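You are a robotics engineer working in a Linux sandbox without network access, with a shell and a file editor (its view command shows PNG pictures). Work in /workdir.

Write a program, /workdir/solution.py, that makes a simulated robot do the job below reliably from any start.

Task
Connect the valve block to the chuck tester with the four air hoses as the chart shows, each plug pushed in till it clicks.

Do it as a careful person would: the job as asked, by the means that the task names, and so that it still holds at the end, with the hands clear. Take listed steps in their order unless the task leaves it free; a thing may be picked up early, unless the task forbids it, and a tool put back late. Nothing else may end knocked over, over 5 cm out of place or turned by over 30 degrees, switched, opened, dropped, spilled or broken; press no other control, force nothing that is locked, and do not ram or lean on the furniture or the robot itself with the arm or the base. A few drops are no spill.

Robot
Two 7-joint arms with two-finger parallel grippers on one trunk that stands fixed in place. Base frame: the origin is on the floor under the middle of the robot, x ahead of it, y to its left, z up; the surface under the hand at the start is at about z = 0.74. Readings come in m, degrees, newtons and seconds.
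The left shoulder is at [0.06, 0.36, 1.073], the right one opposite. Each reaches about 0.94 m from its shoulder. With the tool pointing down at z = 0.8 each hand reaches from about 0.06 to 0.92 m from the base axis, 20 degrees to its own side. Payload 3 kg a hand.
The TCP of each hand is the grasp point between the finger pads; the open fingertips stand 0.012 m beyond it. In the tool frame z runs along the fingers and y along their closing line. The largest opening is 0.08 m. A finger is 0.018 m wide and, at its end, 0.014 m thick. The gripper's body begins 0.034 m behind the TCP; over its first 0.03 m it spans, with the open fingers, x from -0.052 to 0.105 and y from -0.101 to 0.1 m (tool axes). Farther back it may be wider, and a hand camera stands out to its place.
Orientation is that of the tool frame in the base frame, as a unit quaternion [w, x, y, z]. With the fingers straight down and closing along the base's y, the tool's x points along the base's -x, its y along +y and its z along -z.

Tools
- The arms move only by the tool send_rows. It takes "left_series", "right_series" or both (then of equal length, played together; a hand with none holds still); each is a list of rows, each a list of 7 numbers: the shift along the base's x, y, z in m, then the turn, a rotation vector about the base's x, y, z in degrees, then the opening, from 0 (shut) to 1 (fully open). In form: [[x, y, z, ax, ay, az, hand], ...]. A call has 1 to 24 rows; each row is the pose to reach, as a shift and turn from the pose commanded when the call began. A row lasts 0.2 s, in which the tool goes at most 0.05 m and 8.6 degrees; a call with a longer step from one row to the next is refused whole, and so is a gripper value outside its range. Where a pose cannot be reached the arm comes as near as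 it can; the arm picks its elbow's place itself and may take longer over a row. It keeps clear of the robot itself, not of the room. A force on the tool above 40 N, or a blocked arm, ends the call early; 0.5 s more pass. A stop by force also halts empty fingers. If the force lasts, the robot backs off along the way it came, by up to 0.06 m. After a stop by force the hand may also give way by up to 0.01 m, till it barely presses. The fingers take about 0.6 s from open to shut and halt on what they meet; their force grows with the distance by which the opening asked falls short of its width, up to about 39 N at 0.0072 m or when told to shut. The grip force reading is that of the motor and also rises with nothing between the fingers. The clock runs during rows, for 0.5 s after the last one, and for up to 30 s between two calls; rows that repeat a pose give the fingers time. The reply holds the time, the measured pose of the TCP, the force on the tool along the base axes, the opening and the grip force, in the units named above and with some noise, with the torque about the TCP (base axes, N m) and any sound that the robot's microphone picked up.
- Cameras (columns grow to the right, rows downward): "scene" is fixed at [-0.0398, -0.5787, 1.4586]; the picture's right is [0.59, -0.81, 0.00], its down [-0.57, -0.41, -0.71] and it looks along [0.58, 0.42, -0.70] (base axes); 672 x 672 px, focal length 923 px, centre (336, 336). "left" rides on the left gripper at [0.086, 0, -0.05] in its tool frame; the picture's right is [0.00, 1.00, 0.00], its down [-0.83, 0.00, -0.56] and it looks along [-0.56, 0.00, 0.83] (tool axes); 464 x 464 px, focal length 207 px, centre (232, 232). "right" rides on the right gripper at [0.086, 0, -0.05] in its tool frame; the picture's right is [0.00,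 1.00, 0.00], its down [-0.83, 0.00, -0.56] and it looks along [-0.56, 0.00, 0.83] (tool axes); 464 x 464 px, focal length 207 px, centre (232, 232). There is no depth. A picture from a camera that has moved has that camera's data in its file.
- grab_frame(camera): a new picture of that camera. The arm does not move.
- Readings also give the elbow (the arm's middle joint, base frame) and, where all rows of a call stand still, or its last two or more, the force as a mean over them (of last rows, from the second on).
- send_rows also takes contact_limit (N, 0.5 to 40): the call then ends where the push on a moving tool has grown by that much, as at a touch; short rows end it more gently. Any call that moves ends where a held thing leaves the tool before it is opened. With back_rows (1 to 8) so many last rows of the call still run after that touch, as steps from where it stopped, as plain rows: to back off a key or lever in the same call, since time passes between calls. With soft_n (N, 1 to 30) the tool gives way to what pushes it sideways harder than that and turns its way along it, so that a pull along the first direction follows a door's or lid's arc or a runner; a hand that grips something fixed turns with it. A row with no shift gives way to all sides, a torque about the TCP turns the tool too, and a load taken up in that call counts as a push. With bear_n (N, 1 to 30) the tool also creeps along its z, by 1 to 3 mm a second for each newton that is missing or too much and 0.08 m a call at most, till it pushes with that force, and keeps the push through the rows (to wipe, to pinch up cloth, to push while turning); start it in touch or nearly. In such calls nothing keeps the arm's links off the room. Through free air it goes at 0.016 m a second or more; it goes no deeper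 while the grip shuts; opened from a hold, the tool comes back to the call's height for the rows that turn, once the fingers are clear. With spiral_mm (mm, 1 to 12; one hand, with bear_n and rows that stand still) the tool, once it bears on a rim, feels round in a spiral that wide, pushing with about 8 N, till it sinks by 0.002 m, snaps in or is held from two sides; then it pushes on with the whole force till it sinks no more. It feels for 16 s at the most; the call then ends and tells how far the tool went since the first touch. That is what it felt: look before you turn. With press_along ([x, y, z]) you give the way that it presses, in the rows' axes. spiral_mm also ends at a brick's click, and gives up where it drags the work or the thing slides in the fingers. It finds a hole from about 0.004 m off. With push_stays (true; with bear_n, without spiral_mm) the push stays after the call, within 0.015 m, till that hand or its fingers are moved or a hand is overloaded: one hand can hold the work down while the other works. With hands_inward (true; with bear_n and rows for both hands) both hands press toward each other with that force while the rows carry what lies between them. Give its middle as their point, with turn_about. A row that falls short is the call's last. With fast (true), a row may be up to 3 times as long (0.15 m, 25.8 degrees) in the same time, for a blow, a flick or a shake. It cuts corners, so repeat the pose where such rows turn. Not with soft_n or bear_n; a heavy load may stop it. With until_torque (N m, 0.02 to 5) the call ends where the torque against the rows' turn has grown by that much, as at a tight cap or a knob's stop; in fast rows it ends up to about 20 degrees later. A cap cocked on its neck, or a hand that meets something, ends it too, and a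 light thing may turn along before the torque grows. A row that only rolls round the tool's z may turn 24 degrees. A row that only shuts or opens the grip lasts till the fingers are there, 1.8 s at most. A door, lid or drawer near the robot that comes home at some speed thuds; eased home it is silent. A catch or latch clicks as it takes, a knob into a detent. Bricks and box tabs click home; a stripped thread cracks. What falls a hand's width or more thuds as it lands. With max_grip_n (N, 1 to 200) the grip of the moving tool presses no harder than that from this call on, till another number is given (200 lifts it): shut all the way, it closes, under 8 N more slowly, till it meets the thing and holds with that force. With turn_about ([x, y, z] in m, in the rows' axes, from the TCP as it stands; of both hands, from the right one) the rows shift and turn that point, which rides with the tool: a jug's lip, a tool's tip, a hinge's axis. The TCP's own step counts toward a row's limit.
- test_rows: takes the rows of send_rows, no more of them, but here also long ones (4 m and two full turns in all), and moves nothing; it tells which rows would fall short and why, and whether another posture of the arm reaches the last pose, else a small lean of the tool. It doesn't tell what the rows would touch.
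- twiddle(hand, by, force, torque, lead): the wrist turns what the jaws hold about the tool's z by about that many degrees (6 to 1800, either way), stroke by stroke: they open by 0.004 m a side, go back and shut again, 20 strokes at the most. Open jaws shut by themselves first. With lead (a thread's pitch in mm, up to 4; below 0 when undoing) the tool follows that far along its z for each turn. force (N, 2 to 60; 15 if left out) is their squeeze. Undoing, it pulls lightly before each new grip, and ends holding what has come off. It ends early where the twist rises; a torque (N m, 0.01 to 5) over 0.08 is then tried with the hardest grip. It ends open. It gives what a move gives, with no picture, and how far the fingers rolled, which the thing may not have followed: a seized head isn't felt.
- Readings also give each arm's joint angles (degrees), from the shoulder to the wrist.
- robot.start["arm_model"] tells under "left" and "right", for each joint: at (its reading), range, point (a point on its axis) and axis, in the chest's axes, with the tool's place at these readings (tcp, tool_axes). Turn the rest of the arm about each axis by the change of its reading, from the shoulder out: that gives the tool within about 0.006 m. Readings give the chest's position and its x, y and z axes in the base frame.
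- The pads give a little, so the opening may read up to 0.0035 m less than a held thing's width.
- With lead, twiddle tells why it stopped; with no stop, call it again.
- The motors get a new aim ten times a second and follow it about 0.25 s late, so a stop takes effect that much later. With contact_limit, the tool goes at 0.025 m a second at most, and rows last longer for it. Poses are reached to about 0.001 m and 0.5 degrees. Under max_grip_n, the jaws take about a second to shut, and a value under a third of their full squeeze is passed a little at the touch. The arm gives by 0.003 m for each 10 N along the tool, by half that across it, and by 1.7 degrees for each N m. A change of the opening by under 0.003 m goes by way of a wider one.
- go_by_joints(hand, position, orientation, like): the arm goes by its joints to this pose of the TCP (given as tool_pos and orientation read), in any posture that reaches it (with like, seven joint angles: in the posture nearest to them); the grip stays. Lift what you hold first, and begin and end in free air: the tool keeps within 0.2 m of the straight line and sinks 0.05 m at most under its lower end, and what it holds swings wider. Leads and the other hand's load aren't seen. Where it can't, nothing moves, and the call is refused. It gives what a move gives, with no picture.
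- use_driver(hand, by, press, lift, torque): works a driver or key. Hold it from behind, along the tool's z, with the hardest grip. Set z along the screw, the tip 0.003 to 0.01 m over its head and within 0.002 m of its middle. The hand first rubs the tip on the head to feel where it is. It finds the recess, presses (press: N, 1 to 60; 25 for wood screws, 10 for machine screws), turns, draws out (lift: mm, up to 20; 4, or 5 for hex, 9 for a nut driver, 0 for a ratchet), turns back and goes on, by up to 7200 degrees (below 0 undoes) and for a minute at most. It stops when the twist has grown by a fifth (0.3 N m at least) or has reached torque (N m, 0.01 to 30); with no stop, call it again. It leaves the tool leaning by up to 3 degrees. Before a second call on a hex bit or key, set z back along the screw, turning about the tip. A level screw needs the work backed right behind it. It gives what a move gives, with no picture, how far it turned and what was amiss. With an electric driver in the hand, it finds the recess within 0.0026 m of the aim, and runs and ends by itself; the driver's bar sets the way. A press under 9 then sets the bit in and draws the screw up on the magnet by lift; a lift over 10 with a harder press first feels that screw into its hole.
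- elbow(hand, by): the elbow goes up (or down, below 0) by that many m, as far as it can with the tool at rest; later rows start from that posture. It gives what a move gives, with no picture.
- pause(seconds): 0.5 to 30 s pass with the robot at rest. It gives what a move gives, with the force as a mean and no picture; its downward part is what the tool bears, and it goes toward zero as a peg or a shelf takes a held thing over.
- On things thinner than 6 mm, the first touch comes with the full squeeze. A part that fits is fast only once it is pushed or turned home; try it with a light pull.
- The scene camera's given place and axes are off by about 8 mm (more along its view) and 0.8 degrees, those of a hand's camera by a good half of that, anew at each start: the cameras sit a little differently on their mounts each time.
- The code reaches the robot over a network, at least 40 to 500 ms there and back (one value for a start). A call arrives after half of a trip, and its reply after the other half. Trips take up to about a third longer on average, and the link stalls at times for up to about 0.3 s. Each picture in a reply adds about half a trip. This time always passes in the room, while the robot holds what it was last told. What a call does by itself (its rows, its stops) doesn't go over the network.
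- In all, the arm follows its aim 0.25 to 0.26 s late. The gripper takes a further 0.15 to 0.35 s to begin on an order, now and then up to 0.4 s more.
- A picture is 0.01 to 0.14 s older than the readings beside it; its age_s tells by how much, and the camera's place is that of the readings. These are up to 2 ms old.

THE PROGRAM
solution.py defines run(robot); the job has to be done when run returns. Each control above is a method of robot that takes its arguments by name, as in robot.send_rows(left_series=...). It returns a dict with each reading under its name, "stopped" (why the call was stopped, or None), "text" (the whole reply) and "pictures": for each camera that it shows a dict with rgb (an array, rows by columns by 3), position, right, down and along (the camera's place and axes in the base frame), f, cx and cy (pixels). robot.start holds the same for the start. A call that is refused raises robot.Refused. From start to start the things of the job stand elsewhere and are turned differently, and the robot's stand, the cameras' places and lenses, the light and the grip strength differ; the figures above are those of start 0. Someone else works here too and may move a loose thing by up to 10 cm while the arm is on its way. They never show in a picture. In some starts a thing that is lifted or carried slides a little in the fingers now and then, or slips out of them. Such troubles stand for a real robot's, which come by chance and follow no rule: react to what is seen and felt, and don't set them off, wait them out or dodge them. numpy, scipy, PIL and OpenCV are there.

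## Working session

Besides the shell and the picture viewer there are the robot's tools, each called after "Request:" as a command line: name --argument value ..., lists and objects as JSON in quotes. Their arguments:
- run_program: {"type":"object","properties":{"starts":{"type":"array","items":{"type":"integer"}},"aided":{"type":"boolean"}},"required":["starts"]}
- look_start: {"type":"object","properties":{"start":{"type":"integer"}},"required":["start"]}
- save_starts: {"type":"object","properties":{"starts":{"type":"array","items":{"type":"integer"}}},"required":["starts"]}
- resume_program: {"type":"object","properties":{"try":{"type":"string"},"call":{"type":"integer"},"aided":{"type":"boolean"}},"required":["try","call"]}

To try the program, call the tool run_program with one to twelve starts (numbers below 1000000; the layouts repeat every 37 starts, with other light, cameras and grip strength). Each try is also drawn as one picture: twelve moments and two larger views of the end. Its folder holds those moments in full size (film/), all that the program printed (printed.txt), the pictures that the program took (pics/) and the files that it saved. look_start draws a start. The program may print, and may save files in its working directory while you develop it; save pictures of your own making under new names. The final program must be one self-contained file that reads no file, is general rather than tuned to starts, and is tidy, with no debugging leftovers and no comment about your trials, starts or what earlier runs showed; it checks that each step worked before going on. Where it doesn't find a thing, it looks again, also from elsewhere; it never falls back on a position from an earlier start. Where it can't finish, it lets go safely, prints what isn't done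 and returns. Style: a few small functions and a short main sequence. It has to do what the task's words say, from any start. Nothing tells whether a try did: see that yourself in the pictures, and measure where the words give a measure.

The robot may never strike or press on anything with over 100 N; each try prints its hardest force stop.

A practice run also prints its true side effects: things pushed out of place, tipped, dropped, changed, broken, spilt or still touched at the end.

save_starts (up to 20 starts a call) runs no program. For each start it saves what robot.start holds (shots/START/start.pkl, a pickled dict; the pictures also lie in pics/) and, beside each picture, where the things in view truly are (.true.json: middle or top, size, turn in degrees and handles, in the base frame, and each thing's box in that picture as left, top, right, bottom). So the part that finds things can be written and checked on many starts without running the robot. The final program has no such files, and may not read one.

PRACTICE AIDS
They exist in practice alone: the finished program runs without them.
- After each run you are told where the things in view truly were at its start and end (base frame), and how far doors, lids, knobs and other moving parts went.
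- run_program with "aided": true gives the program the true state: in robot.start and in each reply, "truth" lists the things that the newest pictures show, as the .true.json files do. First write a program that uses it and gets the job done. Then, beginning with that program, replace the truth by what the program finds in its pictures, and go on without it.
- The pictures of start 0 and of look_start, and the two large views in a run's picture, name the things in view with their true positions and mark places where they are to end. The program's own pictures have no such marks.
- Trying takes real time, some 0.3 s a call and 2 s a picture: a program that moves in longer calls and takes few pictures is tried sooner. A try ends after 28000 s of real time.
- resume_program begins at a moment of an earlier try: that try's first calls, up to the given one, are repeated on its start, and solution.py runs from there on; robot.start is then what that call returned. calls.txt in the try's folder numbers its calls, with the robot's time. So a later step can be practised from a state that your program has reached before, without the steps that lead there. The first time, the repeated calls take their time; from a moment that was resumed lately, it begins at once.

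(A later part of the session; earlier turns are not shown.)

Request:
run_program --starts '[371,374,377,380,383,386,391,396]' --aided true

```text
start 371: the program ran to its end; ended at 805 s after 424 calls; force stops 1, the hardest at 40 N; side effects: none; picture: runs/040_start371/film.png
truly, at the start (base frame, m): red air hose middle [0.542, 0.041, 0.744]; red hose plug middle [0.52, 0.286, 0.748], turned -162.0 degrees; red hose plug middle [0.564, -0.203, 0.748], turned -158.0 degrees; blue air hose middle [0.326, -0.037, 0.744]; blue hose plug middle [0.297, 0.207, 0.748], turned -160.0 degrees; blue hose plug middle [0.355, -0.28, 0.748], turned -163.0 degrees; yellow air hose middle [0.485, 0.017, 0.744]; yellow hose plug middle [0.451, 0.26, 0.748], turned -153.0 degrees; yellow hose plug middle [0.518, -0.227, 0.748], turned -154.0 degrees; green air hose middle [0.378, 0.094, 0.744]; green hose plug middle [0.354, 0.339, 0.748], turned -162.0 degrees; green hose plug middle [0.401, -0.15, 0.748], turned -162.0 degrees; hose chart middle [0.812, 0.025, 0.873], turned -86.0 degrees
truly, at the end (base frame, m): red air hose middle [0.455, 0.058, 0.764]; red hose plug middle [0.56, 0.21, 0.785], turned -72.0 degrees; red hose plug middle [0.56, -0.09, 0.785], turned -45.0 degrees; blue air hose middle [0.453, 0.018, 0.774]; blue hose plug middle [0.56, 0.17, 0.785], turned 112.0 degrees; blue hose plug middle [0.56, -0.13, 0.785], turned 98.0 degrees; yellow air hose middle [0.435, 0.055, 0.763]; yellow hose plug middle [0.56, 0.13, 0.785], turned 89.0 degrees; yellow hose plug middle [0.56, -0.01, 0.785], turned 90.0 degrees; green air hose middle [0.434, 0.02, 0.766]; green hose plug middle [0.56, 0.09, 0.785], turned 89.0 degrees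; green hose plug middle [0.56, -0.05, 0.785], turned 90.0 degrees; brass height sleeve middle [0.49, -0.46, 0.794], turned -90.0 degrees; round anvil middle [0.37, -0.46, 0.757], turned -90.0 degrees; anvil holder middle [0.37, -0.46, 0.747], turned -90.0 degrees
All eight plugs have clicked in and are seen home.
~rL J ~rR J rL [2] rL yL+20 [0] yL<5,2> (22:14,2) J yR<1,4> [1] yR<20,13>+10 rR [2] rR gR [0] gR<5,4> J gL !carry@343 bR gL (22:13,-2) F@391 J bL

start 374: the program ran to its end; ended at 738 s after 382 calls; force stops 0; side effects: none; picture: runs/040_start374/film.png
truly, at the start (base frame, m): red air hose middle [0.573, -0.091, 0.745]; red hose plug middle [0.545, 0.153, 0.754], turned 20.0 degrees; red hose plug middle [0.598, -0.335, 0.748], turned -177.0 degrees; blue air hose middle [0.4, -0.124, 0.744]; blue hose plug middle [0.396, 0.122, 0.748], turned -165.0 degrees; blue hose plug middle [0.404, -0.369, 0.748], turned -158.0 degrees; yellow air hose middle [0.544, 0.051, 0.744]; yellow hose plug middle [0.535, 0.296, 0.748], turned -159.0 degrees; yellow hose plug middle [0.552, -0.195, 0.748], turned -155.0 degrees; green air hose middle [0.414, 0.028, 0.744]; green hose plug middle [0.392, 0.273, 0.748], turned -169.0 degrees; green hose plug middle [0.434, -0.217, 0.748], turned -160.0 degrees; hose chart middle [0.851, -0.025, 0.873], turned -91.0 degrees; brass height sleeve middle [0.54, -0.51, 0.794], turned -90.0 degrees
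truly, at the end (base frame, m): red air hose middle [0.505, 0.008, 0.766]; red hose plug middle [0.61, 0.16, 0.785], turned -87.0 degrees; red hose plug middle [0.61, -0.14, 0.785], turned -107.0 degrees; blue air hose middle [0.503, -0.033, 0.77]; blue hose plug middle [0.61, 0.12, 0.785], turned -125.0 degrees; blue hose plug middle [0.61, -0.18, 0.785], turned -104.0 degrees; yellow air hose middle [0.485, 0.006, 0.762]; yellow hose plug middle [0.61, 0.08, 0.785], turned 37.0 degrees; yellow hose plug middle [0.61, -0.06, 0.785], turned -75.0 degrees; green air hose middle [0.484, -0.034, 0.77]; green hose plug middle [0.61, 0.04, 0.785], turned -96.0 degrees; green hose plug middle [0.61, -0.1, 0.785], turned 89.0 degrees; brass height sleeve middle [0.54, -0.51, 0.794], turned -90.0 degrees; round anvil middle [0.42, -0.51, 0.757], turned -90.0 degrees; anvil holder middle [0.42, -0.51, 0.747], turned -90.0 degrees
All eight plugs have clicked in and are seen home.
~rL J ~yR J rR [2] rR yL [2] yL rL [0] rL-40 yR [1] yR<6,2> gR [2] gR bR J gL bL J

start 377: the program ran to its end; ended at 1280 s after 578 calls; force stops 0; side effects: none; picture: runs/040_start377/film.png
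truly, at the start (base frame, m): red air hose middle [0.533, -0.082, 0.747]; red hose plug middle [0.612, 0.149, 0.748], turned -179.0 degrees; red hose plug middle [0.471, -0.317, 0.748], turned 11.0 degrees; blue air hose middle [0.337, -0.06, 0.744]; blue hose plug middle [0.347, 0.185, 0.748], turned -169.0 degrees; blue hose plug middle [0.326, -0.306, 0.748], turned -173.0 degrees; yellow air hose middle [0.574, -0.089, 0.744]; yellow hose plug middle [0.52, 0.15, 0.748], turned -157.0 degrees; yellow hose plug middle [0.602, -0.332, 0.748], turned -156.0 degrees; green air hose middle [0.498, 0.003, 0.747]; green hose plug middle [0.454, 0.242, 0.748], turned 16.0 degrees; green hose plug middle [0.467, -0.235, 0.748], turned 161.0 degrees; brass height sleeve middle [0.54, -0.56, 0.794], turned -90.0 degrees; hose chart middle [0.848, -0.102, 0.873], turned -88.0 degrees; round anvil middle [0.42, -0.56, 0.757], turned -90.0 degrees; anvil holder middle [0.42, -0.56, 0.747], turned -90.0 degrees
truly, at the end (base frame, m): red air hose middle [0.504, -0.044, 0.771]; red hose plug middle [0.61, 0.11, 0.785], turned 152.0 degrees; red hose plug middle [0.61, -0.19, 0.785], turned -168.0 degrees; blue air hose middle [0.554, -0.077, 0.781]; blue hose plug middle [0.61, 0.07, 0.785], turned 52.0 degrees; blue hose plug middle [0.61, -0.229, 0.785], turned 76.0 degrees; yellow air hose middle [0.483, -0.04, 0.765]; yellow hose plug middle [0.61, 0.03, 0.785], turned -91.0 degrees; yellow hose plug middle [0.61, -0.11, 0.785], turned -93.0 degrees; green air hose middle [0.485, -0.068, 0.769]; green hose plug middle [0.61, -0.01, 0.785], turned 5.0 degrees; green hose plug middle [0.61, -0.15, 0.785], turned 103.0 degrees; brass height sleeve middle [0.54, -0.56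, 0.794], turned -90.0 degrees; round anvil middle [0.42, -0.56, 0.757], turned -90.0 degrees; anvil holder middle [0.42, -0.56, 0.747], turned -90.0 degrees; hose chart middle [0.848, -0.102, 0.873], turned -88.0 degrees
All eight plugs have clicked in and are seen home.
~yL J ~yR J ~rL J yR [0] yR+50 rR+15 [1] rR+15 J bR [2] bR !check_hold@218 bR J yL+10 [0] yL<5,2>-5 !carry@288 gR+20 [1] gL !pick_up@330 bL gR !examine@372 gR+40 (22:7,0) (22:7,-1) (30:3,5) !push_in@398 gL<0,7> (22:10,6) (30:0,5) !push_in@429 ^gR yL (22:16,1) gR !check_hold@498 gR (22:13,0) gL+5 rL

start 380: the program ran to its end; ended at 950 s after 430 calls; force stops 0; side effects: none; picture: runs/040_start380/film.png
truly, at the start (base frame, m): red air hose middle [0.651, 0.018, 0.744]; red hose plug middle [0.658, 0.263, 0.748], turned -169.0 degrees; red hose plug middle [0.643, -0.228, 0.748], turned -165.0 degrees; blue air hose middle [0.451, -0.091, 0.744]; blue hose plug middle [0.414, 0.152, 0.748], turned -158.0 degrees; blue hose plug middle [0.487, -0.334, 0.748], turned -161.0 degrees; yellow air hose middle [0.546, -0.065, 0.745]; yellow hose plug middle [0.56, 0.18, 0.748], turned 151.0 degrees; yellow hose plug middle [0.51, -0.307, 0.749], turned -105.0 degrees; green air hose middle [0.487, -0.098, 0.744]; green hose plug middle [0.488, 0.141, 0.748], turned 158.0 degrees; green hose plug middle [0.582, -0.311, 0.748], turned -161.0 degrees; brass height sleeve middle [0.59, -0.51, 0.794], turned -90.0 degrees; round anvil middle [0.47, -0.51, 0.757], turned -90.0 degrees; anvil holder middle [0.47, -0.51, 0.747], turned -90.0 degrees
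truly, at the end (base frame, m): red air hose middle [0.555, 0.008, 0.762]; red hose plug middle [0.66, 0.16, 0.785], turned -89.0 degrees; red hose plug middle [0.66, -0.14, 0.785], turned -90.0 degrees; blue air hose middle [0.553, -0.031, 0.774]; blue hose plug middle [0.66, 0.12, 0.785], turned 78.0 degrees; blue hose plug middle [0.66, -0.18, 0.785], turned -114.0 degrees; yellow air hose middle [0.535, 0.003, 0.763]; yellow hose plug middle [0.66, 0.08, 0.785], turned 38.0 degrees; yellow hose plug middle [0.66, -0.06, 0.785], turned 80.0 degrees; green air hose middle [0.535, -0.036, 0.766]; green hose plug middle [0.66, 0.04, 0.785], turned -47.0 degrees; green hose plug middle [0.66, -0.1, 0.785], turned 110.0 degrees; brass height sleeve middle [0.59, -0.51, 0.794], turned -90.0 degrees; round anvil middle [0.47, -0.51, 0.757], turned -90.0 degrees; anvil holder middle [0.47, -0.51, 0.747], turned -90.0 degrees; hose chart middle [0.887, -0.099, 0.873], turned -92.0 degrees
All eight plugs have clicked in and are seen home.
~yL J ~rR J ~rL J rL [0] rL+35 !check_hold@121 ~rL J rL yL+40 [1] yL-15 gL [2] J gL bL [2] bL yR [1] yR+15 rR gR bR

start 383: the program ran to its end; ended at 789 s after 380 calls; force stops 0; side effects: none; picture: runs/040_start383/film.png
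truly, at the start (base frame, m): red air hose middle [0.491, -0.21, 0.744]; red hose plug middle [0.564, 0.024, 0.748], turned 160.0 degrees; red hose plug middle [0.408, -0.441, 0.748], turned 154.0 degrees; blue air hose middle [0.28, -0.081, 0.744]; blue hose plug middle [0.274, 0.164, 0.748], turned -166.0 degrees; blue hose plug middle [0.287, -0.327, 0.748], turned -169.0 degrees; yellow air hose middle [0.48, -0.063, 0.745]; yellow hose plug middle [0.475, 0.181, 0.748], turned -22.0 degrees; yellow hose plug middle [0.542, -0.297, 0.748], turned -68.0 degrees; green air hose middle [0.36, -0.119, 0.744]; green hose plug middle [0.353, 0.126, 0.748], turned -166.0 degrees; green hose plug middle [0.368, -0.365, 0.748], turned -165.0 degrees; brass height sleeve middle [0.49, -0.61, 0.794], turned -90.0 degrees; round anvil middle [0.37, -0.61, 0.757], turned -90.0 degrees; hose chart middle [0.776, -0.136, 0.873], turned -103.0 degrees; anvil holder middle [0.37, -0.61, 0.747], turned -90.0 degrees
truly, at the end (base frame, m): red air hose middle [0.456, -0.092, 0.763]; red hose plug middle [0.56, 0.06, 0.785], turned -100.0 degrees; red hose plug middle [0.56, -0.24, 0.785], turned 122.0 degrees; blue air hose middle [0.453, -0.131, 0.774]; blue hose plug middle [0.56, 0.02, 0.785], turned 117.0 degrees; blue hose plug middle [0.56, -0.28, 0.785], turned 37.0 degrees; yellow air hose middle [0.435, -0.096, 0.763]; yellow hose plug middle [0.56, -0.02, 0.785], turned 15.0 degrees; yellow hose plug middle [0.56, -0.16, 0.785], turned -90.0 degrees; green air hose middle [0.435, -0.137, 0.766]; green hose plug middle [0.56, -0.06, 0.785], turned 120.0 degrees; green hose plug middle [0.56, -0.2, 0.785], turned -20.0 degrees; brass height sleeve middle [0.49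, -0.61, 0.794], turned -90.0 degrees; round anvil middle [0.37, -0.61, 0.757], turned -90.0 degrees; anvil holder middle [0.37, -0.61, 0.747], turned -90.0 degrees; hose chart middle [0.776, -0.136, 0.873], turned -103.0 degrees
All eight plugs have clicked in and are seen home.
J ~yR ~rL J yL [2] yL yR+10 [2] yR+5 J rR [2] rR J rL !check_hold@229 rL [2] rL gR J gL bL bR

start 386: the program ran to its end; ended at 730 s after 403 calls; force stops 0; side effects: none; picture: runs/040_start386/film.png
truly, at the start (base frame, m): red air hose middle [0.46, 0.008, 0.745]; red hose plug middle [0.42, 0.25, 0.748], turned -170.0 degrees; red hose plug middle [0.501, -0.235, 0.749], turned -82.0 degrees; blue air hose middle [0.32, -0.097, 0.744]; blue hose plug middle [0.314, 0.147, 0.748], turned 154.0 degrees; blue hose plug middle [0.355, -0.34, 0.748], turned -179.0 degrees; yellow air hose middle [0.503, -0.117, 0.744]; yellow hose plug middle [0.538, 0.125, 0.748], turned 170.0 degrees; yellow hose plug middle [0.508, -0.36, 0.748], turned -177.0 degrees; green air hose middle [0.35, -0.107, 0.745]; green hose plug middle [0.392, 0.134, 0.748], turned 177.0 degrees; green hose plug middle [0.291, -0.345, 0.748], turned -44.0 degrees; hose chart middle [0.788, -0.179, 0.873], turned -101.0 degrees; brass height sleeve middle [0.49, -0.56, 0.794], turned -90.0 degrees
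truly, at the end (base frame, m): red air hose middle [0.455, -0.042, 0.764]; red hose plug middle [0.56, 0.11, 0.785], turned -91.0 degrees; red hose plug middle [0.56, -0.19, 0.785], turned 172.0 degrees; blue air hose middle [0.453, -0.08, 0.771]; blue hose plug middle [0.56, 0.07, 0.785], turned -99.0 degrees; blue hose plug middle [0.56, -0.23, 0.785], turned 72.0 degrees; yellow air hose middle [0.435, -0.047, 0.763]; yellow hose plug middle [0.56, 0.03, 0.785], turned -73.0 degrees; yellow hose plug middle [0.56, -0.11, 0.785], turned -171.0 degrees; green air hose middle [0.434, -0.085, 0.771]; green hose plug middle [0.56, -0.01, 0.785], turned 86.0 degrees; green hose plug middle [0.56, -0.15, 0.785], turned 54.0 degrees; brass height sleeve middle [0.49, -0.56, 0.794], turned -90.0 degrees; round anvil middle [0.37, -0.56, 0.757], turned -90.0 degrees; anvil holder middle [0.37, -0.56, 0.747], turned -90.0 degrees; hose chart middle [0.788, -0.179, 0.873], turned -101.0 degrees
All eight plugs have clicked in and are seen home.
~rR J ~yL J yR [2] yR yL [1] yL+55 rR [2] rR J rL [0] rL<12,0> (22:15,2) J gL [2] gL bL bR J gR

start 391: the program ran to its end; ended at 1033 s after 455 calls; force stops 1, the hardest at 40 N; side effects: none; picture: runs/040_start391/film.png
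truly, at the start (base frame, m): red air hose middle [0.459, -0.105, 0.744]; red hose plug middle [0.435, 0.139, 0.748], turned -177.0 degrees; red hose plug middle [0.499, -0.347, 0.748], turned -166.0 degrees; blue air hose middle [0.304, 0.027, 0.744]; blue hose plug middle [0.332, 0.271, 0.748], turned -174.0 degrees; blue hose plug middle [0.275, -0.216, 0.748], turned -177.0 degrees; yellow air hose middle [0.532, 0.002, 0.744]; yellow hose plug middle [0.567, 0.244, 0.748], turned 172.0 degrees; yellow hose plug middle [0.533, -0.242, 0.748], turned -170.0 degrees; green air hose middle [0.456, -0.116, 0.749]; green hose plug middle [0.511, 0.123, 0.748], turned 167.0 degrees; green hose plug middle [0.438, -0.359, 0.748], turned 1.0 degrees; hose chart middle [0.757, -0.131, 0.873], turned -108.0 degrees; brass height sleeve middle [0.49, -0.51, 0.794], turned -90.0 degrees
truly, at the end (base frame, m): red air hose middle [0.456, 0.007, 0.764]; red hose plug middle [0.56, 0.16, 0.785], turned -108.0 degrees; red hose plug middle [0.56, -0.14, 0.785], turned 89.0 degrees; blue air hose middle [0.453, -0.031, 0.774]; blue hose plug middle [0.56, 0.12, 0.785], turned -68.0 degrees; blue hose plug middle [0.56, -0.18, 0.785], turned 8.0 degrees; yellow air hose middle [0.434, 0.004, 0.763]; yellow hose plug middle [0.56, 0.08, 0.785], turned -88.0 degrees; yellow hose plug middle [0.56, -0.06, 0.785], turned 96.0 degrees; green air hose middle [0.434, -0.035, 0.766]; green hose plug middle [0.56, 0.04, 0.785], turned -86.0 degrees; green hose plug middle [0.56, -0.1, 0.785], turned 104.0 degrees; brass height sleeve middle [0.49, -0.51, 0.794], turned -90.0 degrees; round anvil middle [0.37, -0.51, 0.757], turned -90.0 degrees; anvil holder middle [0.37, -0.51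, 0.747], turned -90.0 degrees; hose chart middle [0.757, -0.131, 0.873], turned -108.0 degrees
All eight plugs have clicked in and are seen home.
~rL J ~gL J ~yR ~yL F@82 J ~yL ~yL J yL [2] yL yR-40 [0] yR-15 !pick_up@189 rR+30 [1] rR<16,7> gR [2] gR yR J gL+20 [0] gL rL J bL bR

start 396: the program ran to its end; ended at 958 s after 486 calls; force stops 0; side effects: none; picture: runs/040_start396/film.png
truly, at the start (base frame, m): red air hose middle [0.549, -0.139, 0.744]; red hose plug middle [0.556, 0.106, 0.748], turned -169.0 degrees; red hose plug middle [0.541, -0.384, 0.748], turned -165.0 degrees; blue air hose middle [0.328, -0.212, 0.744]; blue hose plug middle [0.334, 0.033, 0.748], turned -168.0 degrees; blue hose plug middle [0.323, -0.458, 0.748], turned -172.0 degrees; yellow air hose middle [0.492, -0.23, 0.744]; yellow hose plug middle [0.485, 0.015, 0.748], turned -159.0 degrees; yellow hose plug middle [0.5, -0.476, 0.748], turned -160.0 degrees; green air hose middle [0.419, -0.177, 0.744]; green hose plug middle [0.446, 0.068, 0.748], turned -174.0 degrees; green hose plug middle [0.391, -0.42, 0.748], turned -174.0 degrees; brass height sleeve middle [0.49, -0.66, 0.794], turned -90.0 degrees; round anvil middle [0.37, -0.66, 0.757], turned -90.0 degrees; anvil holder middle [0.37, -0.66, 0.747], turned -90.0 degrees
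truly, at the end (base frame, m): red air hose middle [0.455, -0.141, 0.763]; red hose plug middle [0.56, 0.01, 0.785], turned -84.0 degrees; red hose plug middle [0.56, -0.29, 0.785], turned -90.0 degrees; blue air hose middle [0.453, -0.183, 0.769]; blue hose plug middle [0.56, -0.03, 0.785], turned -119.0 degrees; blue hose plug middle [0.56, -0.33, 0.785], turned 91.0 degrees; yellow air hose middle [0.435, -0.147, 0.762]; yellow hose plug middle [0.56, -0.07, 0.785], turned -89.0 degrees; yellow hose plug middle [0.56, -0.21, 0.785], turned -115.0 degrees; green air hose middle [0.434, -0.186, 0.769]; green hose plug middle [0.56, -0.11, 0.785], turned -90.0 degrees; green hose plug middle [0.56, -0.25, 0.785], turned -123.0 degrees; brass height sleeve middle [0.49, -0.66, 0.794], turned -90.0 degrees; round anvil middle [0.37, -0.66, 0.757], turned -90.0 degrees; anvil holder middle [0.37, -0.66, 0.747], turned -90.0 degrees; hose chart middle [0.788, -0.21, 0.873], turned -80.0 degrees
All eight plugs have clicked in and are seen home.
J J ~yL ~rR ~rL J ~rL yR+5 [1] yR<18,7>+20 J rL+20 [2] rL !check_hold@198 rL+5 rR [0] rR<13,9>+5 J yL [1] yL<17,10>+40 gR [2] gR J gL bR J bL
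```

```bash
cd /workdir && ls && ls runs | tail -20 && wc -l src/*.py && cat build.sh
```

```text
__pycache__
build.sh
dev
keep
pics
runs
shots
solution.py
src
src_bak_026
src_bak_032
src_bak_035
src_bak_036
start0
v
038_start318
038_start321
038_start324
038_start327
038_start330
038_start332
039_start337
039_start343
039_start344
039_start349
039_start362
039_start366
040_start371
040_start374
040_start377
040_start380
040_start383
040_start386
040_start391
040_start396
   46 src/a_head.py
  123 src/b_arm.py
  129 src/c_view.py
  107 src/d_plug.py
  173 src/e_bench.py
  375 src/f_work.py
   37 src/t_bury.py
   15 src/t_draw.py
   19 src/t_hook.py
   17 src/t_inject.py
   13 src/t_j.py
   10 src/t_one.py
   35 src/t_perch.py
   15 src/t_prof.py
   13 src/t_side.py
   14 src/t_state323.py
   45 src/t_stereo.py
   18 src/t_survey.py
   48 src/t_tilt.py
   79 src/z_debug.py
 1331 total
#!/bin/bash
cd /workdir; cat src/[a-g]_*.py > solution.py; [ "$1" = final ] || cat src/z_debug.py >> solution.py; python -m py_compile solution.py
```

```bash
cd /workdir && cat src/a_head.py src/b_arm.py src/c_view.py
```

```text
"""Connects the valve block to the chuck tester with four air hoses.

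The hand cameras measure both rows of ports. Then, one plug at a time: look over the bench, grip the handiest
plug, feel it into its port till it clicks, and look again. Hemmed-in plugs are first drawn into the open.
"""
from collections import defaultdict
from contextlib import suppress
from dataclasses import dataclass
from itertools import product

import cv2
import numpy as np
from scipy.optimize import least_squares
from scipy.spatial.transform import Rotation

# The chart: valve port and tester port of each hose. Labels run from the robot's left.
CHART = {"red": ("1", "BOOST"), "blue": ("2", "OPEN"), "yellow": ("3", "BLOW"), "green": ("4", "SEAT")}
LABELS = {"left": ("1", "2", "3", "4"), "right": ("BLOW", "SEAT", "BOOST", "OPEN")}
SIDE = {"left": 1, "right": -1}
# The bench mat's colour; each hose's hue in degrees, and the saturation at its edge against that mat.
MAT = np.float32([81, 94, 86])
TINTS = {"red": (2, 0.42), "yellow": (47, 0.48), "green": (135, 0.33), "blue": (220, 0.42)}

# Sizes in m.
BENCH_Z, HOSE_Z, PLUG_Z = 0.74, 0.744, 0.748
PORT_HEIGHT, PORT_PITCH, BLOCK_OFFSET, RING_RADIUS = 0.045, 0.04, 0.11, 0.0043
HALF_BODY, TIP_AHEAD, SEATED_REAR, LINE_OFFSET = 0.015, 0.030, 0.028, -0.35
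SHOULDER, WRIST_BEHIND, LEAST_REACH = np.array([0.06, 0.36, 1.073]), 0.207, 0.305
# Joint angles in degrees, far from all limits and with the elbow a little outward.
EASY_POSTURE = [-5.0, -10.0, 20.0, 140.0, 5.0, 60.0, 5.0]
UP = np.array([0.0, 0.0, 1.0])


class Trouble(Exception):
    """A step did not work."""


def towards(heading):
    """The level unit vector of a heading in degrees."""
    return np.array([np.cos(np.radians(heading)), np.sin(np.radians(heading)), 0.0])


def wrap(angle, middle=0.0):
    return (angle - middle + 180.0) % 360.0 - 180.0 + middle


# ---------------------------------------------------------------- arms

def attitude(heading, lean, roll=0.0):
    """The tool's rotation: the camera on the heading's side, the fingers pointing `lean` that way."""
    return Rotation.from_euler("ZYX", [heading, -lean, 180.0 + roll], degrees=True)


def cramp(name, pos, angles):
    """How much further ahead the hand has to be for its wrist to keep off the shoulder."""
    wrist = pos - attitude(*angles).apply([0, 0, WRIST_BEHIND]) - SHOULDER * [1, SIDE[name], 1]
    return max(np.sqrt(max(LEAST_REACH ** 2 - wrist[1:] @ wrist[1:], 0)) - wrist[0], 0)


class Arm:
    """One arm with its camera. Keeps the commanded pose, from which rows are counted."""

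    def __init__(self, robot, name):
        self.robot, self.name, self.side = robot, name, SIDE[name]
        self.reply = robot.start
        self.opening = self.read("width")
        self.mount = np.zeros(6)
        self.heading = 180.0 * self.side
        self.resync()

    def read(self, what):
        return np.array(self.reply[f"{self.name}_{what}"], float)

    @property
    def pos(self):
        return self.read("tool_pos")

    @property
    def rot(self):
        return Rotation.from_quat(np.roll(self.read("orientation"), -1))

    def resync(self):
        """Takes the measured pose as the commanded one."""
        self.aim, self.aim_rot = self.pos, self.rot
        heading, pitch, roll = self.rot.as_euler("ZYX", degrees=True)
        self.heading, self.lean, self.roll = wrap(heading, self.heading), -pitch, wrap(roll - 180.0)

    def send(self, poses, **options):
        """Plays (position, rotation) pairs as rows; tells whether they all ran."""
        rows = [[*(pos - self.aim), *(rot * self.aim_rot.inv()).as_rotvec(degrees=True),
                 min(self.opening / 0.08, 1.0)] for pos, rot in poses]
        self.reply = self.robot.send_rows(**{f"{self.name}_series": np.array(rows).tolist()}, **options)
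        self.aim, self.aim_rot = poses[-1]
        return not self.reply["stopped"]

    def move(self, pos, angles=None, step=0.04, **options):
        """Goes straight to a place and to (heading, lean, roll); tells whether it got there."""
        start = np.r_[self.aim, self.heading, self.lean, self.roll]
        end = np.r_[pos, start[3:] if angles is None else angles]
        way = end - start
        count = int(max(np.linalg.norm(way[:3]) / step, np.linalg.norm(way[3:]) / 7.0)) + 1
        points = np.linspace(start, end, count + 1)[1:]
        for part in np.array_split(points, (count + 23) // 24):
            ran = self.send([(p[:3], attitude(*p[3:])) for p in part], **options)
            self.heading, self.lean, self.roll = part[-1, 3:]
            turn_left = np.degrees((self.rot * self.aim_rot.inv()).magnitude())
            if not ran or np.linalg.norm(self.pos - self.aim) > 0.012 or turn_left > 4.0:
                self.resync()
                return False
        return True

    def go(self, pos, angles=None, step=0.04):
        """A move through free air, which has to arrive."""
        if not self.move(pos, angles, step):
            raise Trouble(f"the {self.name} hand stopped short of {np.round(pos, 3)}")

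    def fly(self, pos, angles):
        """A move high above the bench, ended by the joints where they have strayed towards their limits."""
        if not self.move(pos, angles):
            self.move(pos)
        elif np.all(abs(self.read("joint angles") - EASY_POSTURE)[:6] < 35):
            return
        for higher in (0.0, 0.04, -0.04):
            with suppress(self.robot.Refused):
                self.reply = self.robot.go_by_joints(
                    hand=self.name, position=(pos + higher * UP).tolist(), like=EASY_POSTURE,
                    orientation=np.roll(attitude(*angles).as_quat(), 1).tolist())
                self.heading = angles[0]
                self.resync()
                if self.move(pos, angles):
                    return
        raise Trouble(f"the {self.name} hand did not get clear")

    def above(self, place, angles, height):
        """That much over a place, and further ahead where the arm would be cramped."""
        pos = place + height * UP
        return pos + [cramp(self.name, pos, angles), 0, 0]

    def rise(self):
        """Draws the fingers gently back, then up. Where a hose hangs on one, opens and steps out from under it."""
        for _ in range(5):
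            fingers, across = self.aim_rot.apply([[0, 0, 1], [0, 1, 0]])
            clear = self.aim + fingers * max(0.86 - self.aim[2], 0) / fingers[2]
            stages = [self.above(pos, (self.heading, self.lean), 0) for pos in (clear, np.r_[clear[:2], 0.97])
                      if pos[2] > self.aim[2] + 0.005]
            if all(self.move(pos, step=0.005, contact_limit=5) for pos in stages) or not self.reply["stopped"]:
                return
            self.grip(0.08)
            caught_side = np.sign(self.read("moment") @ np.cross(across, self.read("wrist_force")))
            self.move(self.aim + 0.045 * caught_side * across, step=0.005, contact_limit=5)

    def stay(self, rows=1, **options):
        return self.send([(self.aim, self.aim_rot)] * rows, **options)

    def grip(self, opening):
        self.opening = opening
        self.stay(3)

    def holds(self):
        """Whether the fingers are shut on something as wide as a plug."""
        return self.opening == 0 and 0.0135 < self.read("width") < 0.0195

    def snap(self):
        return self.robot.grab_frame(camera=self.name)["pictures"][self.name]

    def look(self):
        return View(self.snap(), self.mount)


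# ---------------------------------------------------------------- pictures

class View:
    """A picture with its camera, corrected by the error of the camera's mount (shift, turn)."""

    def __init__(self, picture, mount):
        axes = np.column_stack([picture[k] for k in ("right", "down", "along")])
        self.rgb, self.f = np.asarray(picture["rgb"]), picture["f"]
        self.centre = np.array([picture["cx"], picture["cy"]]) - 0.5
        self.pos = picture["position"] + axes @ mount[:3]
        self.axes = axes @ Rotation.from_rotvec(mount[3:]).as_matrix()

    def pixel(self, points):
        local = (points - self.pos) @ self.axes
        return self.centre + self.f * local[..., :2] / np.maximum(local[..., 2:], 1e-3)

    def sample(self, image, points):
        """The image's values at a two-dimensional array of points in the room."""
        return cv2.remap(image, self.pixel(points).astype(np.float32), None, cv2.INTER_LINEAR)


def grid(origin, first, second, reach_first, reach_second, step):
    """Points on a plane round the origin, rows along `first`, columns along `second`."""
    a, b = (step * np.arange(-round(r / step), round(r / step) + 1) for r in (reach_first, reach_second))
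    return origin + a[:, None, None] * np.asarray(first) + b[None, :, None] * np.asarray(second)


def mean_over(image, weights):
    return cv2.filter2D(image, -1, weights / weights.sum())


def peak(scores):
    return np.unravel_index(np.argmax(scores), scores.shape)


# ---------------------------------------------------------------- the two blocks

@dataclass
class Row:
    """A row of ports: its middle, and the heading in which plugs go in."""
    middle: np.ndarray
    heading: float

    def at(self, inward, leftward=0.0, up=0.0):
        return self.middle + inward * towards(self.heading) + leftward * towards(self.heading + 90) + up * UP

    def local(self, points):
        return (points - self.middle) @ np.column_stack([towards(self.heading), towards(self.heading + 90), UP])

    def ports(self):
        return np.array([self.at(0, k * PORT_PITCH) for k in (1.5, 0.5, -0.5, -1.5)])

    def block(self, name):
        return Row(self.at(0, SIDE[name] * BLOCK_OFFSET), self.heading)


def brass(rgb):
    hue, saturation, value = cv2.split(cv2.cvtColor(rgb, cv2.COLOR_RGB2HSV))
    return ((hue > 12) & (hue < 34) & (saturation > 105) & (value > 30)).astype(np.float32)


def spot_station(views):
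    """The row of all eight brass collars, roughly, or None."""
    best, step = (0.5, None), 0.002
    collar = np.tile(np.repeat([-0.7, 0, 1, 0, -0.7], [5, 4, 7, 4, 5]), (7, 1)) / 49
    comb = np.zeros((1, 201))
    for name in SIDE:
        comb[0, 100 + np.round(Row(np.zeros(3), 0).block(name).ports()[:, 1] / step).astype(int)] = 1
    masks = [brass(view.rgb) for view in views]
    for heading in range(-16, 17, 2):
        points = grid([0.62, 0, BENCH_Z + PORT_HEIGHT], towards(heading), towards(heading + 90), 0.25, 0.6, step)
        spots = [cv2.filter2D(view.sample(mask, points), -1, collar) for view, mask in zip(views, masks)]
        scores = np.exp(mean_over(np.log(np.max(spots, axis=0, initial=0.005)), comb))
        if scores.max() > best[0]:
            best = scores.max(), Row(points[peak(scores)], heading)
    return best[1]


def spot_rings(view, block, reach):
    """Pixels of the steel rings round a block's four holes, as (index, pixel)."""
    step, half = 0.00025, 32
    a, b = step * np.mgrid[-half:half + 1, -half:half + 1]
    radius = np.hypot(a, b)
    ring, hole = np.exp(-((radius - RING_RADIUS) / 0.0006) ** 2), radius < 0.0033
    collar = (radius > 0.0055) & (radius < 0.0075)
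    quarters = [a > abs(b), -a > abs(b), b > abs(a), -b > abs(a)]
    red, _, blue = cv2.split(view.rgb.astype(np.float32))

    def contrast(patch, bright, dark):
        steps = [mean_over(patch, bright * q) - mean_over(patch, dark * q) for q in quarters]
        return np.prod(np.maximum(steps, 0), axis=0) ** 0.25

    rings = []
    for k, port in enumerate(block.ports()):
        points = grid(port, UP, towards(block.heading + 90), reach + half * step, reach + half * step, step)
        score = (contrast(view.sample(blue, points), ring, hole | collar)
                 * contrast(view.sample((red - blue) / (red + blue + 20), points), collar, hole) ** 2)
        inner = np.s_[half:-half, half:-half]
        if score[inner].max() > 0.1:
            rings.append((k, view.pixel(points[inner][peak(score[inner])])))
    return rings


def fit_block(pictures, block):
    """The block's row and the camera's mount error that fit the rings in the pictures, or None."""
    def unpack(x):
        return Row(x[6:9], np.degrees(x[9])), x[:6]

    def misses(x):
        ports, views = unpack(x)[0].ports(), [View(picture, x[:6]) for picture in pictures]
        return np.array([views[i].pixel(ports[k]) - pixel for i, k, pixel in rings]).reshape(-1, 2)

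    def errors(x):
        return np.r_[(misses(x) * weights[:, None]).ravel(), 0.15 * x[:6] / np.repeat([0.004, 0.008], 3),
                     0.15 * (x[8] - BENCH_Z - PORT_HEIGHT) / 0.0003]

    x = np.r_[np.zeros(6), block.middle, np.radians(block.heading)]
    for count, reach, tolerances in ((3, 0.019, (100, 10, 3, 1.5)), (None, 0.014, (10, 3, 1.5)),
                                     (None, 0.003, (2, 1, 0.5))):
        rings = [(i, k, pixel) for i, picture in enumerate(pictures[:count])
                 for k, pixel in spot_rings(View(picture, x[:6]), unpack(x)[0], reach)]
        if len(rings) < 6:
            return None
        for tolerance in tolerances:
            weights = 1 / np.hypot(1, np.hypot(*misses(x).T) / tolerance)
            x = least_squares(errors, x, method="lm").x
    return unpack(x) if np.sum(np.hypot(*misses(x).T) < 0.7) >= 3.3 * len(pictures) else None
```

```bash
cd /workdir && cat src/d_plug.py src/e_bench.py
```

```text
# ---------------------------------------------------------------- plugs

@dataclass
class Plug:
    """A loose plug: the middle of its coloured body, the heading of its tip and how far that points up."""
    colour: str
    middle: np.ndarray
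    heading: float
    score: float
    pitch: float = 0.0

    def at(self, ahead, leftward=0.0, up=0.0):
        return Row(self.middle, self.heading).at(ahead, leftward, up)


def corners(row, ahead, leftward, up):
    return np.array([row.at(a, b, c) for a in ahead for b in leftward for c in up])


def outline(view, points):
    return cv2.convexHull(view.pixel(points).round().astype(np.int32))


def colour_masks(view, hidden=()):
    """For each hose, how surely each pixel shows it, glare allowed for; blank within the hidden boxes."""
    balanced = view.rgb * MAT / np.median(view.rgb[100:-100, 100:-100], axis=(0, 1))
    hue, saturation, value = cv2.split(cv2.cvtColor(balanced.astype(np.float32), cv2.COLOR_RGB2HSV))
    saturation *= np.maximum(value / 150, 1) * (value > 35)
    for box in hidden:
        cv2.fillConvexPoly(saturation, outline(view, box), 0)
    return {colour: np.clip(0.5 + (saturation - edge) / 0.12, 0, 1) * (abs(wrap(hue - middle)) < 22)
            for colour, (middle, edge) in TINTS.items()}


def plug_pattern(step):
    """Weights for a plug's outline, tip in the last rows, with its hose behind."""
    ahead, aside, _ = grid(np.zeros(3), [1, 0, 0], [0, 1, 0], 0.036, 0.016, step).transpose(2, 0, 1)
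    along, across = abs(ahead), abs(aside)
    parts = ((1.0, (along < 0.015) & (across < 0.009)),
             (-0.5, (along < 0.015) & (across > 0.009) & (across < 0.014)),
             (-0.4, (along > 0.015) & (along < 0.020) & (across < 0.009)),
             (-0.2, (ahead > 0.023) & (across < 0.005)),
             (0.2, (ahead < -0.023) & (across < 0.005)))
    pattern = sum(weight * part / part.sum() for weight, part in parts).astype(np.float32)
    return cv2.GaussianBlur(pattern, (0, 0), 0.001 / step)


def match_plug(view, mask, colour, near, headings, reach, step):
    """The plug that fits the mask best near a place."""
    pattern, fits = plug_pattern(step), []
    for heading in headings:
        points = grid(near, towards(heading), towards(heading + 90), 0.036 + reach, 0.016 + reach, step)
        scores = cv2.matchTemplate(view.sample(mask, points), pattern, cv2.TM_CCORR)
        middle = points[tuple(np.add(peak(scores), np.array(pattern.shape) // 2))]
        fits.append(Plug(colour, middle, heading, scores.max()))
    return max(fits, key=lambda plug: plug.score)


def find_plugs(view, mask, colour, points):
    """The plugs of one colour on a 1 mm grid of points, the best first."""
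    filled = cv2.GaussianBlur(view.sample(mask, points), (0, 0), 5)
    plugs = []
    while filled.max() > 0.65 and len(plugs) < 30:
        spot = peak(filled)
        rough = match_plug(view, mask, colour, points[spot], range(0, 360, 15), 0.01, 0.001)
        plugs.append(match_plug(view, mask, colour, rough.middle, rough.heading + np.arange(-10, 11), 0.002, 0.0004))
        cv2.circle(filled, (int(spot[1]), int(spot[0])), 18, 0, -1)
    return distinct([plug for plug in plugs if plug.score > 0.68])


def distinct(plugs):
    """The plugs, the best first, without second sightings of the same one."""
    kept = []
    for plug in sorted(plugs, key=lambda plug: -plug.score):
        if all(np.linalg.norm(plug.middle - other.middle) > 0.055 for other in kept):
            kept.append(plug)
    return kept


def as_it_rests(plug, view, side_view, side_mask):
    """The plug at its true height and pitch, where a view from the side shows that it does not lie flat."""
    seen = match_plug(side_view, side_mask, plug.colour, plug.middle, plug.heading + np.arange(-20, 21), 0.012, 0.0004)
    normal = np.cross(seen.middle - side_view.pos, towards(seen.heading))
    rays = np.array([plug.middle, plug.at(TIP_AHEAD)]) - view.pos
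    middle, tip = view.pos + rays * ((side_view.pos - view.pos) @ normal / (rays @ normal))[:, None]
    if seen.score < 0.75 or middle[2] < PLUG_Z - 0.002 or max(middle[2], tip[2]) < PLUG_Z + 0.003:
        return plug
    return Plug(plug.colour, middle, plug.heading, plug.score, np.degrees(np.arctan((tip - middle)[2] / TIP_AHEAD)))


def with_tips(view, masks, plugs):
    """The view and its masks, with the steel ends of the plugs drawn in."""
    for plug in plugs:
        cv2.fillConvexPoly(masks[plug.colour], outline(view, corners(plug, (-0.022, 0.03), (-0.004, 0.004), (0,))), 1)
    return view, masks


def port_gap(view, colour, port):
    """How far a plug stands out of its port, judged by the rear end of its body; None if it is not there."""
    line = grid(port.at(-0.032, 0, 0.004), -towards(port.heading), towards(port.heading + 90), 0.016, 0.002, 0.00025)
    filled = view.sample(colour_masks(view)[colour], line).mean(axis=1) > 0.5
    behind = -SEATED_REAR - port.local(line[:, 0])[:, 0]
    if filled[behind < -0.002].mean() < 0.4:
        return None
    return behind[(behind > -0.002) & ~filled].min(initial=0.017)


# ---------------------------------------------------------------- the bench

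def box_points(*spans):
    return np.stack(np.meshgrid(*(np.linspace(a, b, int((b - a) / 0.016) + 2) for a, b in spans)), -1).reshape(-1, 3)


# The gripper in its own axes: body, rear box, camera, wrist; and a finger from its pad outward.
HAND = np.vstack([box_points((-0.017, 0.017), (-0.101, 0.101), (-0.105, -0.034)),
                  box_points((-0.052, -0.028), (-0.018, 0.018), (-0.081, -0.044)),
                  box_points((0.071, 0.105), (-0.013, 0.013), (-0.083, -0.063)),
                  box_points((0.08, 0.092), (-0.013, 0.013), (-0.06, -0.049)),
                  box_points((-0.05, 0.05), (-0.1, 0.1), (-0.2, -0.105))[::3]])
FINGER = np.vstack([box_points((-0.009, 0.009), (0, 0.014), (-0.012, 0.012)),
                    box_points((-0.009, 0.009), (0.01, 0.026), (-0.034, -0.018))])

# Collars, blocks, solenoids, chuck and chart, seen from the middle of the ports:
# how far inward each begins, its middle leftward, its half width and its top.
STANDING = ((0.0, 0.11, 0.07, 0.011), (0.0, -0.11, 0.07, 0.011), (0.011, 0.0, 0.197, 0.038),
            (0.018, 0.11, 0.075, 0.067), (0.012, -0.11, 0.03, 0.061), (0.06, 0.0, 0.6, 0.07), (0.10, 0.0, 0.6, 0.3))


# Other places to look from: how far inward and outward of the usual one, and the turn of the hand.
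VANTAGES = ((-0.07, 0.08, 0), (0.05, -0.1, 25), (0.03, 0.1, -25))


class Bench:
    """What is known about the work: the blocks, the seated plugs and what was tried since the last went in."""

    def __init__(self):
        self.station, self.blocks = None, {}
        self.clicked, self.seated, self.proud, self.most_seated = {}, set(), {}, 0
        self.tried, self.touched, self.crowded, self.sights = defaultdict(list), [], set(), {}

    def port(self, colour, name):
        label = CHART[colour][name == "right"]
        return Row(self.blocks[name].ports()[LABELS[name].index(label)], self.station.heading)

    def open_ends(self):
        return [(colour, name) for colour in CHART for name in SIDE if (colour, name) not in self.seated]

    def shunned(self, points):
        """A cost for the places where a hose has been raked or gripped before."""
        return sum(0.04 * (np.linalg.norm((points - place)[..., :2], axis=2) < 0.012) for place in self.touched)

    def masks(self, view):
        """The colour masks without the blocks, the seated plugs and the bare parts of the bench's yellow line."""
        hidden = [corners(self.station, (0, 0.09), (-0.19, 0.19), (-0.012, 0.07))]
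        hidden += [corners(self.port(*end), (-0.033, 0), (-0.011, 0.011), (-0.01, 0.01)) for end in self.seated]
        masks = colour_masks(view, hidden)
        line = bench_grid(self.station, -0.1, LINE_OFFSET, 0.24, 0.011, 0.001) - (PLUG_Z - BENCH_Z) * UP
        bare = line[view.sample(masks["yellow"], line)[:, [0, -1]].max(axis=1) < 0.5]
        cv2.polylines(masks["yellow"], np.int32(view.pixel(bare[:, [2, -3]]).round()), False, 0, 2)
        return masks

    def has_room(self, pos, angles, opening, filled=None, margin=0.005):
        """Whether the gripper stays clear of what stands there, and of the plugs in the filled ports."""
        fingers = [(FINGER + [0, opening / 2, 0]) * [1, side, 1] for side in (1, -1)]
        inward, leftward, up = self.station.local(pos + attitude(*angles).apply(np.vstack([HAND, *fingers]))).T
        plugs = [(-0.038, self.station.local(self.port(*end).middle)[1], 0.009, 0.009)
                 for end in (self.seated if filled is None else filled)]
        return not any(np.any((inward > front - margin) & (abs(leftward - middle) < half + margin) & (up < top + 0.002))
                       for front, middle, half, top in (*STANDING, *plugs))


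def survey(arms, bench):
    """Finds the two blocks, and with them each camera's mount error."""
    for x, y, z in ((0.45, -0.05, 1.02), (0.42, -0.15, 1.06), (0.48, 0.05, 1.06)):
        for arm in arms.values():
            arm.go([x, y + 0.22 * arm.side, z], (180 * arm.side, -8, 0))
        bench.station = spot_station([arm.look() for arm in arms.values()])
        if bench.station:
            break
    else:
        raise Trouble("the blocks were not found")
    for arm in arms.values():
        park(arm, bench)
    for arm in arms.values():
        bench.blocks[arm.name], arm.mount = measure_block(arm, bench.station.block(arm.name))
        park(arm, bench)
    left, right = bench.blocks["left"].middle, bench.blocks["right"].middle
    bench.station = Row((left + right) / 2, np.degrees(np.arctan2(right[0] - left[0], left[1] - right[1])))


def measure_block(arm, block):
    """Looks at a block from five sides, and again from shifted places if that does not fit."""
    for back, higher in ((0, 0), (0.012, 0.015), (0.02, -0.005)):
        pictures = []
        for inward, outward, up, turn, lean in ((-0.04, 0, 0.10, 205, -5), (-0.05, 0, 0.065, 180, -18),
                                                (-0.05, 0, 0.07, 150, -15), (-0.115, -0.03, 0.06, 85, 15),
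                                                (-0.15, 0, 0.06, 0, 30)):
            arm.go(block.at(inward - back, outward * arm.side, up + higher),
                   (block.heading + turn * arm.side, lean, 0))
            arm.stay()
            pictures.append(arm.snap())
        fit = fit_block(pictures, block)
        if fit:
            return fit
        arm.go(block.at(-0.13, 0, 0.15), (block.heading + 180 * arm.side, 0, 0))
    raise Trouble(f"the ports of the {arm.name} block were not found")


def park(arm, bench, inward=0.0, outward=0.0, turn=0.0):
    """Goes up to the place from which the hand's camera overlooks its half of the bench."""
    arm.rise()
    arm.fly(bench.station.at(inward - 0.13, (0.26 + outward) * arm.side, 0.215),
            (bench.station.heading + (180 - turn) * arm.side, 10, 0))


def check_ports(bench, views):
    """Notes which of the plugs brought to their ports are seen there, and which of them are not home."""
    gaps = {end: port_gap(views[end[1]], end[0], bench.port(*end)) for end in bench.clicked}
    bench.seated = {end for end, gap in gaps.items() if gap is not None}
    if len(bench.seated) > bench.most_seated:
        bench.most_seated, bench.tried, bench.crowded = len(bench.seated), defaultdict(list), set()
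    bench.proud = {end: Plug(end[0], bench.port(*end).at(-HALF_BODY - gaps[end]), bench.station.heading, 1.0)
                   for end in bench.seated if gaps[end] > 0.0035 or not bench.clicked[end]}


def loose_plugs(bench, views):
    """The loose plugs by colour and block, and both views with their masks."""
    masks, plugs = {name: bench.masks(view) for name, view in views.items()}, {}
    for colour in CHART:
        ends = [end for end in bench.open_ends() if end[0] == colour]
        found = [plug for name, side in SIDE.items() if ends for plug in find_plugs(
            views[name], masks[name][colour], colour, bench_grid(bench.station, -0.14, 0.19 * side, 0.2, 0.27, 0.001))]
        found = sorted(distinct(found)[:len(ends)], key=lambda plug: -bench.station.local(plug.middle)[1])
        if 0 < len(found) < len(ends) and bench.station.local(found[0].middle)[1] < 0:
            ends.reverse()
        plugs.update(zip(ends, found))
    return plugs, {name: with_tips(views[name], masks[name], plugs.values()) for name in SIDE}


def other_end(end):
    return end[0], "left" if end[1] == "right" else "right"


def follow_hose(bench, colour, start):
    """Follows a hose from one end to where it is last seen; that stands in for the plug that is not found."""
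    points = bench_grid(bench.station, -0.13, 0.0, 0.2, 0.4, 0.004)
    seen = np.max([view.sample(masks[colour], points) for view, masks in bench.sights.values()], axis=0) > 0.5
    ahead = cv2.dilate(np.uint8(seen), np.ones((5, 5))) > 0
    front, last = np.linalg.norm((points - start)[..., :2], axis=2) < 0.06, start
    while front.any():
        last = points[front & seen][0] if np.any(front & seen) else last
        ahead &= ~front
        front = ahead & (cv2.dilate(np.uint8(front), np.ones((3, 3))) > 0)
    return Plug(colour, last, 0.0, 0.0)


def overlook(arms, bench):
    """The plugs still to be pushed in. For a missing one, looks from other places, then follows its hose."""
    views = {name: arm.look() for name, arm in arms.items()}
    check_ports(bench, views)
    plugs, bench.sights = loose_plugs(bench, views)
    for vantage in VANTAGES:
        if len(plugs) == len(bench.open_ends()):
            break
        for name, arm in arms.items():
            park(arm, bench, *vantage)
            views[name] = arm.look()
            park(arm, bench)
        plugs = max(plugs, loose_plugs(bench, views)[0], key=len)
    found = {**{end: bench.port(*end) for end in bench.seated}, **plugs}
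    unseen = {end: follow_hose(bench, end[0], found[other_end(end)].middle)
              for end in bench.open_ends() if end not in found and other_end(end) in found}
    return {**plugs, **unseen, **bench.proud}


def bench_grid(station, inward, leftward, reach_inward, reach_leftward, step):
    return grid(station.at(inward, leftward, PLUG_Z - station.middle[2]), towards(station.heading),
                towards(station.heading + 90), reach_inward, reach_leftward, step)
```

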